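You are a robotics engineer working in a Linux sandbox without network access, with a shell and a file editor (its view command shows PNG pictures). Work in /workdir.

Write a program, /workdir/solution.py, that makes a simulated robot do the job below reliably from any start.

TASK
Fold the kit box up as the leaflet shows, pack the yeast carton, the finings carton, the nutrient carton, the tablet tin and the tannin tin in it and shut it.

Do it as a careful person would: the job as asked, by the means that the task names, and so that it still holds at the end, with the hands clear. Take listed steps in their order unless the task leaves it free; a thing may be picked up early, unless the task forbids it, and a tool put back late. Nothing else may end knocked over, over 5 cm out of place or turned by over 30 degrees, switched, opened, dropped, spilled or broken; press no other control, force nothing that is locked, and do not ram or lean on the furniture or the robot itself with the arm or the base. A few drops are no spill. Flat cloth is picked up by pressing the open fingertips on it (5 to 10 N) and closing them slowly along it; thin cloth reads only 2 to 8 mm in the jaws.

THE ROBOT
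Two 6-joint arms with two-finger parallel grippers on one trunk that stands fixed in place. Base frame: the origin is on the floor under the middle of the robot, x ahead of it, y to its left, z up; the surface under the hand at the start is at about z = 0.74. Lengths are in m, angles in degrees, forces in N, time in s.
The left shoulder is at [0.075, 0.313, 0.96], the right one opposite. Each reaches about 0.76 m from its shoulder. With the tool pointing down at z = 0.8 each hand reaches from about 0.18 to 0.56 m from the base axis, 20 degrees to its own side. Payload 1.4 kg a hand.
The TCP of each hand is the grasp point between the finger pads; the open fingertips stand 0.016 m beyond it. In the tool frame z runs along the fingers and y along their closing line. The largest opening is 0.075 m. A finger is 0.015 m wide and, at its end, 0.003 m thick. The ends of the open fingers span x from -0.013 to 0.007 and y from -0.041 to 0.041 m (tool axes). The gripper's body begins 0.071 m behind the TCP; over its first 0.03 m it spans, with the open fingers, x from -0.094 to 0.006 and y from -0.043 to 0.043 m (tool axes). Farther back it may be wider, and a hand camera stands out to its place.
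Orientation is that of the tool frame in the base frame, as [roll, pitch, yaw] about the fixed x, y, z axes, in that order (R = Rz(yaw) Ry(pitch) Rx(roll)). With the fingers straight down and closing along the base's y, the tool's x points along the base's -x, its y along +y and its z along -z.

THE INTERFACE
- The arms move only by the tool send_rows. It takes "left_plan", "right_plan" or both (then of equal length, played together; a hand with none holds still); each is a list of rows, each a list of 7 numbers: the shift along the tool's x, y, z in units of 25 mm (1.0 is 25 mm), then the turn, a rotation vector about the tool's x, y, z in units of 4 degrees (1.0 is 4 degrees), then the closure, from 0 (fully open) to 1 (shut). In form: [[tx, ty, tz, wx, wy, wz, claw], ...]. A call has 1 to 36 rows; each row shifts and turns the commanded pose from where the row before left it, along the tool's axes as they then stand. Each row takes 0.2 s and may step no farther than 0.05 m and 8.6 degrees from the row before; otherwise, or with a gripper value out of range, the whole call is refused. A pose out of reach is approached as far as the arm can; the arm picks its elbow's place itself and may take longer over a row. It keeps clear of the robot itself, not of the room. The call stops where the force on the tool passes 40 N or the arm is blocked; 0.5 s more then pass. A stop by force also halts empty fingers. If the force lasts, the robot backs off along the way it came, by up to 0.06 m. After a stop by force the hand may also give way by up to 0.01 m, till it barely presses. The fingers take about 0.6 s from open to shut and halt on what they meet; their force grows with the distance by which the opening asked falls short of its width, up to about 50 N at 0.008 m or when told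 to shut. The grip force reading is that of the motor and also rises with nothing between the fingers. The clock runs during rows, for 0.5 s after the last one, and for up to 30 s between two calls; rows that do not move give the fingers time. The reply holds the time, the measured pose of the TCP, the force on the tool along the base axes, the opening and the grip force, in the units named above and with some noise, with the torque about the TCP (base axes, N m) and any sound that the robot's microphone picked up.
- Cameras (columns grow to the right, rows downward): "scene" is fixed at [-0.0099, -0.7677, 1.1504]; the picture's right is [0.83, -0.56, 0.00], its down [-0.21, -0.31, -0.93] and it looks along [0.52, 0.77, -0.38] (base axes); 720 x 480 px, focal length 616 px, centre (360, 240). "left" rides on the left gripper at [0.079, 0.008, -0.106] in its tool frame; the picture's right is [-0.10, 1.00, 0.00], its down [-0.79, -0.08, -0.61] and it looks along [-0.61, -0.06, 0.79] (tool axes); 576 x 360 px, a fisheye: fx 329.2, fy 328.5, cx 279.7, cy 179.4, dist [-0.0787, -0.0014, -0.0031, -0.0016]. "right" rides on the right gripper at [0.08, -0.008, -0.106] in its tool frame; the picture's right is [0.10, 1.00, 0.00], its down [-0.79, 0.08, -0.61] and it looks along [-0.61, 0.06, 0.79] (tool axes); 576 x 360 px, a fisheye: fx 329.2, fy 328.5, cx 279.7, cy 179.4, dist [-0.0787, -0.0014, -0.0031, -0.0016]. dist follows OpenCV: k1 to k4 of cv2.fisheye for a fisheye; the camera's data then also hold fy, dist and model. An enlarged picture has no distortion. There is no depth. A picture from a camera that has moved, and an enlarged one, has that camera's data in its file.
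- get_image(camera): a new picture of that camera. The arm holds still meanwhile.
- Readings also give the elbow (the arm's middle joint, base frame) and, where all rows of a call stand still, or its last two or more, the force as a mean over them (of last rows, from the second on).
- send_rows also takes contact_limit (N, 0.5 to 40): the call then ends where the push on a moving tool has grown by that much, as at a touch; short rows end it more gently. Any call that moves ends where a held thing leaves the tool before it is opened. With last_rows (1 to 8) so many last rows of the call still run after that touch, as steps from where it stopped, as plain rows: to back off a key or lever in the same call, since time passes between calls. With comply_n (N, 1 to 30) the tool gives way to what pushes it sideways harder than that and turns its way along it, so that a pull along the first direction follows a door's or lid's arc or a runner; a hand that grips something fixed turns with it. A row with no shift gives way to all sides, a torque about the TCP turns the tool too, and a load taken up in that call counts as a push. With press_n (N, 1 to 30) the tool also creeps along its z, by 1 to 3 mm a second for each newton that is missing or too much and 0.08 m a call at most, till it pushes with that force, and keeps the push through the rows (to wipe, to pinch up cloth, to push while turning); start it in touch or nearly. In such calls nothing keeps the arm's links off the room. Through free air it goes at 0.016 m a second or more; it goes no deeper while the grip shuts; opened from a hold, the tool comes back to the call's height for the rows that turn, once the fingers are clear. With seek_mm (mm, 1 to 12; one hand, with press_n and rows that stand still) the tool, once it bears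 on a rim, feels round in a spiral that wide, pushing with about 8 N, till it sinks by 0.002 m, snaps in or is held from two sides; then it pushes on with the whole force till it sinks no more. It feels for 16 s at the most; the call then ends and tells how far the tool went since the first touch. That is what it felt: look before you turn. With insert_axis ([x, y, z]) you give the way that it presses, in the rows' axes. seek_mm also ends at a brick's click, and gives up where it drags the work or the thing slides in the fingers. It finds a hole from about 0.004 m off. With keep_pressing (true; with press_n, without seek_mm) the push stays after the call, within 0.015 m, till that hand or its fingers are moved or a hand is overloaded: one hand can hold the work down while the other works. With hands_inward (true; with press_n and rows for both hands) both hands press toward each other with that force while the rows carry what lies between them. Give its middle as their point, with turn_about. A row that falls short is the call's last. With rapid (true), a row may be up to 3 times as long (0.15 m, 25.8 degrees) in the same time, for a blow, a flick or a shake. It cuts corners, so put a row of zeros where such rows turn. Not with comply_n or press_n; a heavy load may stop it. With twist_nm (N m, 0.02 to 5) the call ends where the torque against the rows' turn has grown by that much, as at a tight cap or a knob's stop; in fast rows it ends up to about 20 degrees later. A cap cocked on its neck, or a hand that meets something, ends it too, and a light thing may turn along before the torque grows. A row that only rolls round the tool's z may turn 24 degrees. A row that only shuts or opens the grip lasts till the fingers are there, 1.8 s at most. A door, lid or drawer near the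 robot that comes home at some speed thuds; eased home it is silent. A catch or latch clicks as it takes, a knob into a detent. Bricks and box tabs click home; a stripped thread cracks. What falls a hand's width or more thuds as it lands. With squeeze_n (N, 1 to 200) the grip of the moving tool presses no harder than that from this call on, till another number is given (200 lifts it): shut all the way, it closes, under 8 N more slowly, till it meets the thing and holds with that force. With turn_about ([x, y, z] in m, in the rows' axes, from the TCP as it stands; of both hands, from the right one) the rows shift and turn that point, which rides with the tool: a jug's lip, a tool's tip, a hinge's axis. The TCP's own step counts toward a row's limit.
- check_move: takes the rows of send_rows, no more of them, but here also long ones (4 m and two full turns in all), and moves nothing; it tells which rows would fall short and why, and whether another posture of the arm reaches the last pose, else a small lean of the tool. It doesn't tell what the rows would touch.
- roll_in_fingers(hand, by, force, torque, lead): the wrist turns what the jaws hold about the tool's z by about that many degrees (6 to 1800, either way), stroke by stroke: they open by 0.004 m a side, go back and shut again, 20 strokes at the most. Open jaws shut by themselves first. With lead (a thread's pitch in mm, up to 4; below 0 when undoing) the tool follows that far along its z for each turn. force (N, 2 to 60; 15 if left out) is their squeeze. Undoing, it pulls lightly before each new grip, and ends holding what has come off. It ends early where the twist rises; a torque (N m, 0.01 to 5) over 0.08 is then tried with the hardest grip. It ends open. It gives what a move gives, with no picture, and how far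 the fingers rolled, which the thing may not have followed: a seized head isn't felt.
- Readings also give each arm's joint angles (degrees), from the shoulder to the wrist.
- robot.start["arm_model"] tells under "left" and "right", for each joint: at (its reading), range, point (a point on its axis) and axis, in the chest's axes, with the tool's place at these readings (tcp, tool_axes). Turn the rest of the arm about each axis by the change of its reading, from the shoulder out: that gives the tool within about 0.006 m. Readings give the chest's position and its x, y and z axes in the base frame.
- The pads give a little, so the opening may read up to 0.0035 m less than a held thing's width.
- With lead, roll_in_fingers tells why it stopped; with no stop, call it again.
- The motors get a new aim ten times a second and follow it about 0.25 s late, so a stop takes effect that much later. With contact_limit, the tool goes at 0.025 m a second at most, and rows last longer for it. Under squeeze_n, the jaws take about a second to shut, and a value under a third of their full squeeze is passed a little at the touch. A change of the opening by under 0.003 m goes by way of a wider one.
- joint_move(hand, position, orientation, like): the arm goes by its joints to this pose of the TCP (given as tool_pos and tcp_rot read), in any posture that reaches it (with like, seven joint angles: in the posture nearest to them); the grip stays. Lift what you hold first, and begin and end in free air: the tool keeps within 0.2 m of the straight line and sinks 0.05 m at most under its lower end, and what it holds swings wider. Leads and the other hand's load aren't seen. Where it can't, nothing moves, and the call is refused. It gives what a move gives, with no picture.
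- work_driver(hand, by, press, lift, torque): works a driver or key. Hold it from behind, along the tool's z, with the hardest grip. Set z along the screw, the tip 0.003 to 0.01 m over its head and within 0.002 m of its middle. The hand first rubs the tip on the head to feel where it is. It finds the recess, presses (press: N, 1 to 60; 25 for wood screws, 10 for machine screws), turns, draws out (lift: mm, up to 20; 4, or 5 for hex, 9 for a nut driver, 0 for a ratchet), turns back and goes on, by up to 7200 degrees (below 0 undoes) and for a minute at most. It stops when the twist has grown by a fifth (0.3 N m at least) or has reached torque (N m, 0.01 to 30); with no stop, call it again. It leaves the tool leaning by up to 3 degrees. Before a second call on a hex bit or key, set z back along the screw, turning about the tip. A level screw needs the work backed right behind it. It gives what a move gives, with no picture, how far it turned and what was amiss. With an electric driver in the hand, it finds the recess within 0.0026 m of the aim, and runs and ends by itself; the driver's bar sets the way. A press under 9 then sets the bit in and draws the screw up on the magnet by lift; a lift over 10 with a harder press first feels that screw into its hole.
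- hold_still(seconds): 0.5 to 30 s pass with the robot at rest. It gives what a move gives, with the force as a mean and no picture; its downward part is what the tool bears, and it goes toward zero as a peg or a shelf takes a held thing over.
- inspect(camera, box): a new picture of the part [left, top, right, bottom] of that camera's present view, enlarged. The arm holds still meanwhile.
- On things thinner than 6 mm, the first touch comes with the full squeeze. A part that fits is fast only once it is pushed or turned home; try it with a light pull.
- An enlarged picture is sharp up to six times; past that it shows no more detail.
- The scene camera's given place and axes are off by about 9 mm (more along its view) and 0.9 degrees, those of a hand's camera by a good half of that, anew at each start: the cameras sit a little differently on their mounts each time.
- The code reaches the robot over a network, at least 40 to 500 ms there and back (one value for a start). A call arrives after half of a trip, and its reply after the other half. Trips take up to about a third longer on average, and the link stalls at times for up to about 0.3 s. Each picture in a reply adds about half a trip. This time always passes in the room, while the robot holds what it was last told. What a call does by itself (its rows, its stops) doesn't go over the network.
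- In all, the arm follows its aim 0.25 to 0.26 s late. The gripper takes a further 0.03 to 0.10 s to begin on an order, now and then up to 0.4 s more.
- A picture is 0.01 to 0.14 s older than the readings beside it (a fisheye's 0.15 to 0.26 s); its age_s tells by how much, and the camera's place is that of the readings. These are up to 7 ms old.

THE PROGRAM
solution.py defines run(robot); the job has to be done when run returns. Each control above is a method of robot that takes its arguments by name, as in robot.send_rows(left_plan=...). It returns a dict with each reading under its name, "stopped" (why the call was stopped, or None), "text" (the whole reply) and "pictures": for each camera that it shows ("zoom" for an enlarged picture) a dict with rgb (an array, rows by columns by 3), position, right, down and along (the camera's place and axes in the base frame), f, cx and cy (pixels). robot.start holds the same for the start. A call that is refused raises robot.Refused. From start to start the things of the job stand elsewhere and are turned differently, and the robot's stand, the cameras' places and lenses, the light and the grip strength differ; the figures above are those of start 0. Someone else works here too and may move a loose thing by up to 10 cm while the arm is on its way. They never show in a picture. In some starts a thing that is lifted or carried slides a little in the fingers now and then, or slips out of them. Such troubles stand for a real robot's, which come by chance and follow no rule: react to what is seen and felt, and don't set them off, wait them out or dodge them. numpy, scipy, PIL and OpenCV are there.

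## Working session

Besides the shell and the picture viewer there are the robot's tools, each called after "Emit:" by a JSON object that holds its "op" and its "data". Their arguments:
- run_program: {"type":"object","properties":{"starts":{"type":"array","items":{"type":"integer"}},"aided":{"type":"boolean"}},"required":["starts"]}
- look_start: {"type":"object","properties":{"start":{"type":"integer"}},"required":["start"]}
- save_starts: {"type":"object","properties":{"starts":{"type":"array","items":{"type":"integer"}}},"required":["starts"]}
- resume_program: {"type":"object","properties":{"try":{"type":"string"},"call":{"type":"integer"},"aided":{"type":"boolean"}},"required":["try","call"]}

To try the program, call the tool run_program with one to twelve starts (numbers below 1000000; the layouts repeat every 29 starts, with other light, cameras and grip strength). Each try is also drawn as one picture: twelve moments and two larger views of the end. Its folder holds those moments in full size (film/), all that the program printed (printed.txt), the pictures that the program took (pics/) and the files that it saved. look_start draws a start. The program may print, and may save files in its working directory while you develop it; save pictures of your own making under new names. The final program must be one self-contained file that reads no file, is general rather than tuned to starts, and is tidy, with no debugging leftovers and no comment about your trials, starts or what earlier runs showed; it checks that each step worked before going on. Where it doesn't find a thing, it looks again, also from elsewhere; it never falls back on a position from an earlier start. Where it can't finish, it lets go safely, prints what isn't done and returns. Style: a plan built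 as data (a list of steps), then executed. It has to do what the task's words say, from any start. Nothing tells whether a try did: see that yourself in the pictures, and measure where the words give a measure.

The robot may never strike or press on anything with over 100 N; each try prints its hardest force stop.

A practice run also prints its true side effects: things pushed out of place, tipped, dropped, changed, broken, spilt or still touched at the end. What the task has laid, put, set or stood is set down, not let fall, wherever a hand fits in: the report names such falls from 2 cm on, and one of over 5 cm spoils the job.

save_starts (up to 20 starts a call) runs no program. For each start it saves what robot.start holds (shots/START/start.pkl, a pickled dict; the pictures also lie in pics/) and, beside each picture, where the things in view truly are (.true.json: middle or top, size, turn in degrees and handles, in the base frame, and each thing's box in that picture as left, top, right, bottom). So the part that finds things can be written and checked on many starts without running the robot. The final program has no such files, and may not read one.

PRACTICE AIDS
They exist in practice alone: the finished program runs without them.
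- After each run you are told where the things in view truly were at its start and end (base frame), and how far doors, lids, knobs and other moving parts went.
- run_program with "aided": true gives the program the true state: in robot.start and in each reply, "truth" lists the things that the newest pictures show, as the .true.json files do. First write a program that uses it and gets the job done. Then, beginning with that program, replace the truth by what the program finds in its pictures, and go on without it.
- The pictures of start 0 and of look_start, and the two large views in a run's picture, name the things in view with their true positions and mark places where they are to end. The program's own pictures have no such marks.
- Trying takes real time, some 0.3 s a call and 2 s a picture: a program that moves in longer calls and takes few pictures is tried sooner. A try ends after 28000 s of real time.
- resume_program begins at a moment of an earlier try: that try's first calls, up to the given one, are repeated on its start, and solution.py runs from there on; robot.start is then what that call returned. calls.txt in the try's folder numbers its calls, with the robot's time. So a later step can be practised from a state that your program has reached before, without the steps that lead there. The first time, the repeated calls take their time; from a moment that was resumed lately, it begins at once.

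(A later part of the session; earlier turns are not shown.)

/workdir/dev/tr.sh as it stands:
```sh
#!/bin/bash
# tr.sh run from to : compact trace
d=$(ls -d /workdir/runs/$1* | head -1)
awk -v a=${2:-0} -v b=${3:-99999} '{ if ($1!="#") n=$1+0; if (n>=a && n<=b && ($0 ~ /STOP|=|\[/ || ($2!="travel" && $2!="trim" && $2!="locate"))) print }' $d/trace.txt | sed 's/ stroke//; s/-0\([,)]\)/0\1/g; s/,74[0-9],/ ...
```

```bash
cd /workdir; ls dev; wc -l dev/*.py solution.py | tail -50
```

```text
an1.py
an10.py
an11.py
an12.py
an13.py
an14.py
an15.py
an16.py
an17.py
an18.py
an2.py
an3.py
an4.py
an5.py
an6.py
an7.py
an8.py
an9.py
arms.py
build.sh
cam0.py
ck.sh
data.py
dbg.py
exp1.py
exp10.py
exp11.py
exp12.py
exp13.py
exp14.py
exp15.py
exp16.py
exp17.py
exp18.py
exp19.py
exp2.py
exp20.py
exp21.py
exp22.py
exp23.py
exp24.py
exp25.py
exp26.py
exp27.py
exp28.py
exp3.py
exp4.py
exp5.py
exp6.py
exp7.py
exp8.py
exp9.py
flat0.py
fold0.py
kin.py
lib.py
mkck.py
mock.py
model.py
mont.py
pinch0.py
pinch1.py
room.py
state.py
state_cal12.py
steps.py
steps_v1.py
steps_v2.py
steps_v3.py
steps_v4.py
steps_v5.py
survey.py
t1.py
t2.py
t3.py
t4.py
t5.py
t6.py
t_find.py
tr.sh
vision.py
    58 dev/exp17.py
    26 dev/exp18.py
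    27 dev/exp19.py
    33 dev/exp2.py
     8 dev/exp20.py
    32 dev/exp21.py
    17 dev/exp22.py
    23 dev/exp23.py
    15 dev/exp24.py
    20 dev/exp25.py
    20 dev/exp26.py
    14 dev/exp27.py
    17 dev/exp28.py
    27 dev/exp3.py
    27 dev/exp4.py
    21 dev/exp5.py
    31 dev/exp6.py
    48 dev/exp7.py
    26 dev/exp8.py
    38 dev/exp9.py
    94 dev/flat0.py
   235 dev/fold0.py
   151 dev/kin.py
  1717 dev/lib.py
    18 dev/mkck.py
    31 dev/mock.py
    79 dev/model.py
    15 dev/mont.py
    19 dev/pinch0.py
    22 dev/pinch1.py
   110 dev/room.py
     1 dev/state.py
     1 dev/state_cal12.py
   783 dev/steps.py
   411 dev/steps_v1.py
   544 dev/steps_v2.py
   558 dev/steps_v3.py
   617 dev/steps_v4.py
   583 dev/steps_v5.py
   128 dev/survey.py
    14 dev/t1.py
    15 dev/t2.py
    16 dev/t3.py
     9 dev/t4.py
    23 dev/t5.py
     7 dev/t6.py
    13 dev/t_find.py
   211 dev/vision.py
  1850 solution.py
  9658 total
```

Emit:
{"op": "resume_program", "data": {"try": "063_start12", "call": 638, "aided": true}}

```text
start 12: the program ran to its end; ended at 1546 s after 73 calls; force stops 0; side effects: none; picture: runs/065_start12/film.png
truly, at the start (base frame, m): kit box middle [0.392, -0.08, 0.741], turned 173.0 degrees; yeast carton middle [0.502, 0.306, 0.754], turned -12.0 degrees; kit box inside top [0.392, -0.082, 0.743], turned 173.0 degrees; finings carton middle [0.528, 0.227, 0.755], turned -12.0 degrees; nutrient carton middle [0.472, 0.165, 0.755], turned -12.0 degrees; tablet tin middle [0.594, 0.287, 0.755], turned -12.0 degrees; tannin tin middle [0.564, 0.146, 0.755], turned -12.0 degrees; kit box right side middle [0.267, -0.064, 0.741], turned to 0.0 degrees (shut 90.0, open 0.0); kit box right front ear middle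 [0.281, 0.042, 0.741], turned to -0.0 degrees (shut 90.0, open 0.0); kit box right back ear middle [0.254, -0.169, 0.741], turned to 0.0 degrees (shut 90.0, open 0.0); kit box front wall middle [0.406, 0.025, 0.741], turned to -0.0 degrees (shut 90.0, open 0.0); kit box wall top middle [0.409, 0.053, 0.741], turned to -0.0 degrees (shut 90.0, open 0.0); kit box inner wall middle [0.413, 0.08, 0.741], turned to -0.0 degrees (shut 90.0, open 0.0); kit box back wall middle [0.379, -0.186, 0.741], turned to -0.0 degrees (shut 90.0, open 0.0); kit box right lid wing middle [0.251, -0.274, 0.741], turned to 0.0 degrees (shut 90.0, open 0.0); kit box left side middle [0.518, -0.096, 0.741], turned to 0.0 degrees (shut 90.0, open 0.0)
truly, at the end (base frame, m): kit box middle [0.385, -0.155, 0.741], turned -174.0 degrees; yeast carton middle [0.502, 0.306, 0.754], turned -12.0 degrees; kit box inside top [0.385, -0.157, 0.743], turned -174.0 degrees; finings carton middle [0.528, 0.227, 0.755], turned -12.0 degrees; nutrient carton middle [0.472, 0.165, 0.755], turned -12.0 degrees; tablet tin middle [0.594, 0.287, 0.755], turned -12.0 degrees; tannin tin middle [0.564, 0.146, 0.755], turned -12.0 degrees; kit box lid flap middle [0.405, -0.33, 0.898], turned to 65.6 degrees (shut 90.0, open 0.0); kit box lid middle [0.403, -0.314, 0.812], turned to 67.4 degrees (shut 90.0, open 0.0); kit box wall top middle [0.376, -0.077, 0.791], turned to 80.7 degrees (shut 90.0, open 0.0); kit box inner wall middle [0.377, -0.081, 0.768], turned to 98.3 degrees (shut 90.0, open 0.0); kit box front wall middle [0.376, -0.074, 0.766], turned to 89.5 degrees (shut 90.0, open 0.0); kit box right lid wing middle [0.296, -0.312, 0.822], turned to 62.8 degrees (shut 90.0, open 0.0); kit box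 right front ear middle [0.304, -0.086, 0.767], turned to 89.6 degrees (shut 90.0, open 0.0); kit box right side middle [0.283, -0.167, 0.766], turned to 88.7 degrees (shut 90.0, open 0.0); kit box left side middle [0.486, -0.144, 0.766], turned to 88.7 degrees (shut 90.0, open 0.0)
truly, parts that move: kit box right side turns from 90 (shut) to 0 (open) degrees: 0 at the start, 0 to 88.7 on the way, 88.7 at the end; kit box right front ear turns from 90 (shut) to 0 (open) degrees: -0 at the start, -0 to 89.9 on the way, 89.6 at the end; kit box right back ear turns from 90 (shut) to 0 (open) degrees: 0 at the start, 0 to 71.8 on the way, 71.1 at the end; kit box front wall turns from 90 (shut) to 0 (open) degrees: -0 at the start, -0 to 89.5 on the way, 89.5 at the end; kit box wall top turns from 90 (shut) to 0 (open) degrees: -0 at the start, -0 to 80.7 on the way, 80.7 at the end; kit box inner wall turns from 90 (shut) to 0 (open) degrees: -0 at the start, -0 to 98.5 on the way, 98.3 at the end; kit box back wall turns from 90 (shut) to 0 (open) degrees: -0 at the start, -0 to 12.1 on the way, 0.3 at the end; kit box right lid wing turns from 90 (shut) to 0 (open) degrees: 0 at the start, 0 to 78.3 on the way, 62.8 at the end
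lift_lid () True 652
CHECKPOINT lifted call 652
raise_back () False 711
```

```bash
cd /workdir/dev; ./tr.sh 065 639 720 210; cat exp23.py
```

```text
639 travel L(-4,33,54) m(-4,-2,3) z(0,30) F(1,0,1) o0.1 g26 box=385,-153,-173,0 side+=89 fe+=90 be+=68 front=90 top=81 inner=98 wing+=78 side-=89 flap=81 wing-=78 be-=74 fe-=90
641 hold_down L(-1,30,2) m(-1,-5,-3) z(1,30) F(0,-1,16) o0.1 g26
642 hold_down L(0,30,2) m(0,-4,-3) z(1,31) F(0,-1,16) o0.1 g26
644 take_wall R(-5,284,21) m(-5,-2,2) z(-1,-10) F(0,1,1) o29.9 g0
646 squeeze R(0,286,18) m(0,0,-1) z(0,-9) F(0,-1,1) o2.9 g17
647 lift_lid R(-2,143,180) m(-1,-6,-11) z(0,49) F(3,1,-10) o2.9 g17 box=384,-155,-173,1 back=12 flap=56 lid=68
648 lift_lid R(-5,226,134) m(0,-3,1) z(-1,31) F(-2,-1,0) o2.7 g16 box=384,-156,-174,0 be+=70 back=6 flap=73 lid=41
649 leave_wal R(-7,226,133) m(-2,-3,0) z(-1,31) F(-1,0,0) o29.7 g0 back=0
650 leave_wal R(-4,201,173) m(1,-2,-2) z(-1,30) F(0,1,-1) o29.7 g0
651 let_up L(1,6,68) m(2,-5,-1) z(1,32) F(-2,2,0) o0.1 g26
# {box: (384, -156, 741, -174.0, 0), side+: 88.6, front ear+: 89.9, back ear+: 70.3, front: 89.5, top: 80.6, inner: 98.4, wing+: 78.3, side-: 88.7, flap: 73.4, lid: 41.0, wing-: 77.7, back ear-: 73.5, front ear
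# arrange [0.08] [0.08] [0. 0. 0.] 0.00
# raise [0.11] 90 -40
655 hold_down L(2,14,3) m(2,-6,-2) z(0,29) F(0,-2,17) o0.1 g26
660 raise_bac R(-1,293,65) m(-1,0,2) z(-32,-38) F(0,1,0) o0.1 g0
661 raise_bac R(2,240,57) m(2,-2,-7) z(-31,-39) F(0,3,-1) o0.1 g0 lid=34
662 raise_bac R(0,162,143) m(0,-2,0) z(-30,-38) F(-1,4,-1) o0.1 g0 back=11 lid=68
663 raise_bac R(5,126,50) m(5,-11,9) z(-30,-39) F(2,4,3) o0.1 g0 back=8 lid=96
664 raise_bac R(6,101,69) m(5,-18,12) z(-28,-40) F(-1,4,-2) o0.1 g0 back=11 wing+=71 lid=109
665 raise_bac R(8,76,72) m(7,1,4) z(-25,-30) F(3,12,6) o0.1 g0 wing+=49 flap=59 lid=122
666 raise_bac R(-2,130,64) m(-3,-3,4) z(-31,-38) F(2,-2,0) o0.1 g0 back=1 wing+=63 flap=66 lid=95
667 raise_bac R(-4,141,59) m(-5,-1,3) z(-31,-38) F(0,0,0) o0.1 g0 lid=85
668 raise_bac R(0,193,58) m(-1,1,1) z(-31,-38) F(1,-2,1) o0.1 g0 lid=63
669 raise_bac R(1,192,106) m(0,-1,0) z(-31,-38) F(0,0,-1) o0.1 g0
670 let_up L(1,-3,75) m(-2,1,5) z(0,30) F(-3,3,0) o0.1 g26
# arrange [0.08] [0.08] [0. 0. 0.] 0.00
# raise [0.11] 90 -40
674 hold_down L(1,32,2) m(1,-3,-3) z(0,29) F(0,-3,16) o0.1 g26
675 hold_down L(1,32,2) m(1,-3,-3) z(0,29) F(0,-3,17) o0.1 g26
680 raise_bac R(1,253,105) m(1,0,0) z(-31,-38) F(0,0,1) o0.1 g0
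681 raise_bac R(-3,203,106) m(-3,-1,2) z(-31,-38) F(-1,2,-1) o0.1 g0
682 raise_bac R(2,161,147) m(2,-3,3) z(-31,-38) F(-1,2,0) o0.1 g0 lid=78
683 raise_bac R(9,121,50) m(9,-15,9) z(-29,-41) F(1,1,2) o0.1 g0 lid=107
684 raise_bac R(8,96,74) m(8,-24,17) z(-28,-42) F(0,3,-1) o0.1 g0 back=8 lid=113
685 raise_bac R(10,81,72) m(10,6,4) z(-24,-30) F(4,14,7) o0.1 g0 back=2 wing+=55 flap=58 lid=126
686 raise_bac R(0,129,63) m(0,-4,3) z(-30,-39) F(1,0,1) o0.1 g0 wing+=63 flap=66 lid=96
687 raise_bac R(-2,140,58) m(-2,-2,2) z(-31,-38) F(0,-2,1) o0.1 g0 lid=86
688 raise_bac R(-3,192,54) m(-3,0,-2) z(-31,-37) F(2,-1,0) o0.1 g0 back=0 lid=68
689 raise_bac R(0,192,107) m(0,0,1) z(-31,-37) F(0,-1,-1) o0.1 g0
690 let_up L(-2,16,74) m(-3,1,5) z(-1,29) F(-1,3,-1) o0.1 g26
# arrange [0.08] [0.08] [0. 0. 0.] 0.00
# raise [0.11] 90 -40
694 hold_down L(2,16,3) m(2,-4,-2) z(1,30) F(0,-1,16) o0.1 g26
695 hold_down L(2,16,3) m(2,-4,-2) z(1,30) F(1,-2,17) o0.1 g26
700 raise_bac R(2,245,111) m(2,-1,1) z(-31,-38) F(-1,-1,1) o0.1 g0
701 raise_bac R(1,197,107) m(1,1,-2) z(-31,-38) F(-1,2,-1) o0.1 g0
702 raise_bac R(1,162,145) m(1,-2,1) z(-31,-38) F(-1,2,-1) o0.1 g0 back=2 lid=77
703 raise_bac R(7,120,51) m(7,-16,11) z(-30,-41) F(1,1,2) o0.1 g0 back=0 lid=107
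704 raise_bac R(9,93,76) m(9,-27,18) z(-27,-42) F(-1,2,-1) o0.1 g0 back=8 lid=114
705 raise_bac R(11,73,75) m(11,-3,6) z(-24,-32) F(2,12,5) o0.1 g0 be+=72 back=12 wing+=48 flap=61 lid=122
706 raise_bac R(0,131,63) m(-1,-3,4) z(-31,-38) F(1,-1,0) o0.1 g0 back=0 wing+=63 flap=66 lid=95
707 raise_bac R(-4,140,60) m(-4,-3,3) z(-31,-38) F(2,-2,0) o0.1 g0 lid=86
708 raise_bac R(1,192,56) m(0,-1,0) z(-31,-38) F(1,-2,1) o0.1 g0 lid=68
709 raise_bac R(1,193,109) m(1,-1,3) z(-31,-38) F(0,-1,-1) o0.1 g0
710 let_up L(-1,4,76) m(-3,5,6) z(1,31) F(-2,3,0) o0.1 g26
# {box: (385, -155, 741, -174.0, 0), side+: 88.7, front ear+: 89.6, back ear+: 71.1, front: 89.5, top: 80.7, inner: 98.3, back: 0.3, wing+: 62.8, side-: 88.7, flap: 65.6, lid: 67.4, wing-: 77.7, back ear-: 73.4
def run(robot):
    robot=Log(robot); mv,box=robot.restore(); job=Aided(robot,mv,box); job.true_room(.19); robot.sync(); mock=robot.r.__class__.__name__=='Mock'
    def do(f,*a,fake=None):
        if mock and f.__name__=='fold_flap': box.angles[a[0]]=80; [t.update(now=80) for t in robot.truth if SHORT.get(t['name'][8:])==a[0]]
        ok=f(*a); print(f.__name__,a,ok,robot.n); robot.say(robot.true())
        if mock and a: 
            for t in robot.truth:
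                if SHORT.get(t['name'][8:])==a[0]: t['now']=fake or 80; box.angles[a[0]]=t['now']
        for fn,ang in (('roll_front',{'front':90,'top':85,'inner':95,'side+':89,'side-':89,'front ear+':90,'front ear-':90}),('lift_lid',{'lid':12,'back':16}),('raise_back',{'lid':25,'back':48})):
            if mock and f.__name__==fn:
                box.angles.update(ang); [t.update(now=ang[SHORT[t['name'][8:]]]) for t in robot.truth if SHORT.get(t['name'][8:]) in ang]
        return ok is not False or mock
    stages=[('tipped',[(job.fold_flap,('side+',60),60),(job.tip_blank,('side-',),14)]),
            ('sides',[(job.fold_flap,('side-',LEAST),None),(job.fold_flap,('side+',LEAST),None)]),
            ('ears',[(job.turn_ear,(n,),None) for n in ('front ear+','front ear-','back ear-','back ear+')]),
            ('top',[(job.fold_flap,('top',66),80),(job.fold_flap,('front',15),22)]),('front',[(job.roll_front,(),None)]),
            ('flaps',[(job.fold_flap,(n,76),None) for n in ('wing+','wing-','flap')]),('lifted',[(job.lift_lid,(),None)]),('raised',[(job.raise_back,(),None)]),('shut',[(job.shut_lid,(),None)])]
    names=[s[0] for s in stages]; done=robot.extra.get('stage')
    for name,steps in stages[names.index(FROM):names.index(UNTIL)+1]:
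        if not all(do(f,*a,fake=k) for f,a,k in steps): break
        robot.checkpoint(name,stage=name)
    robot.save()
FROM,UNTIL,LEAST='lifted','shut',76
```

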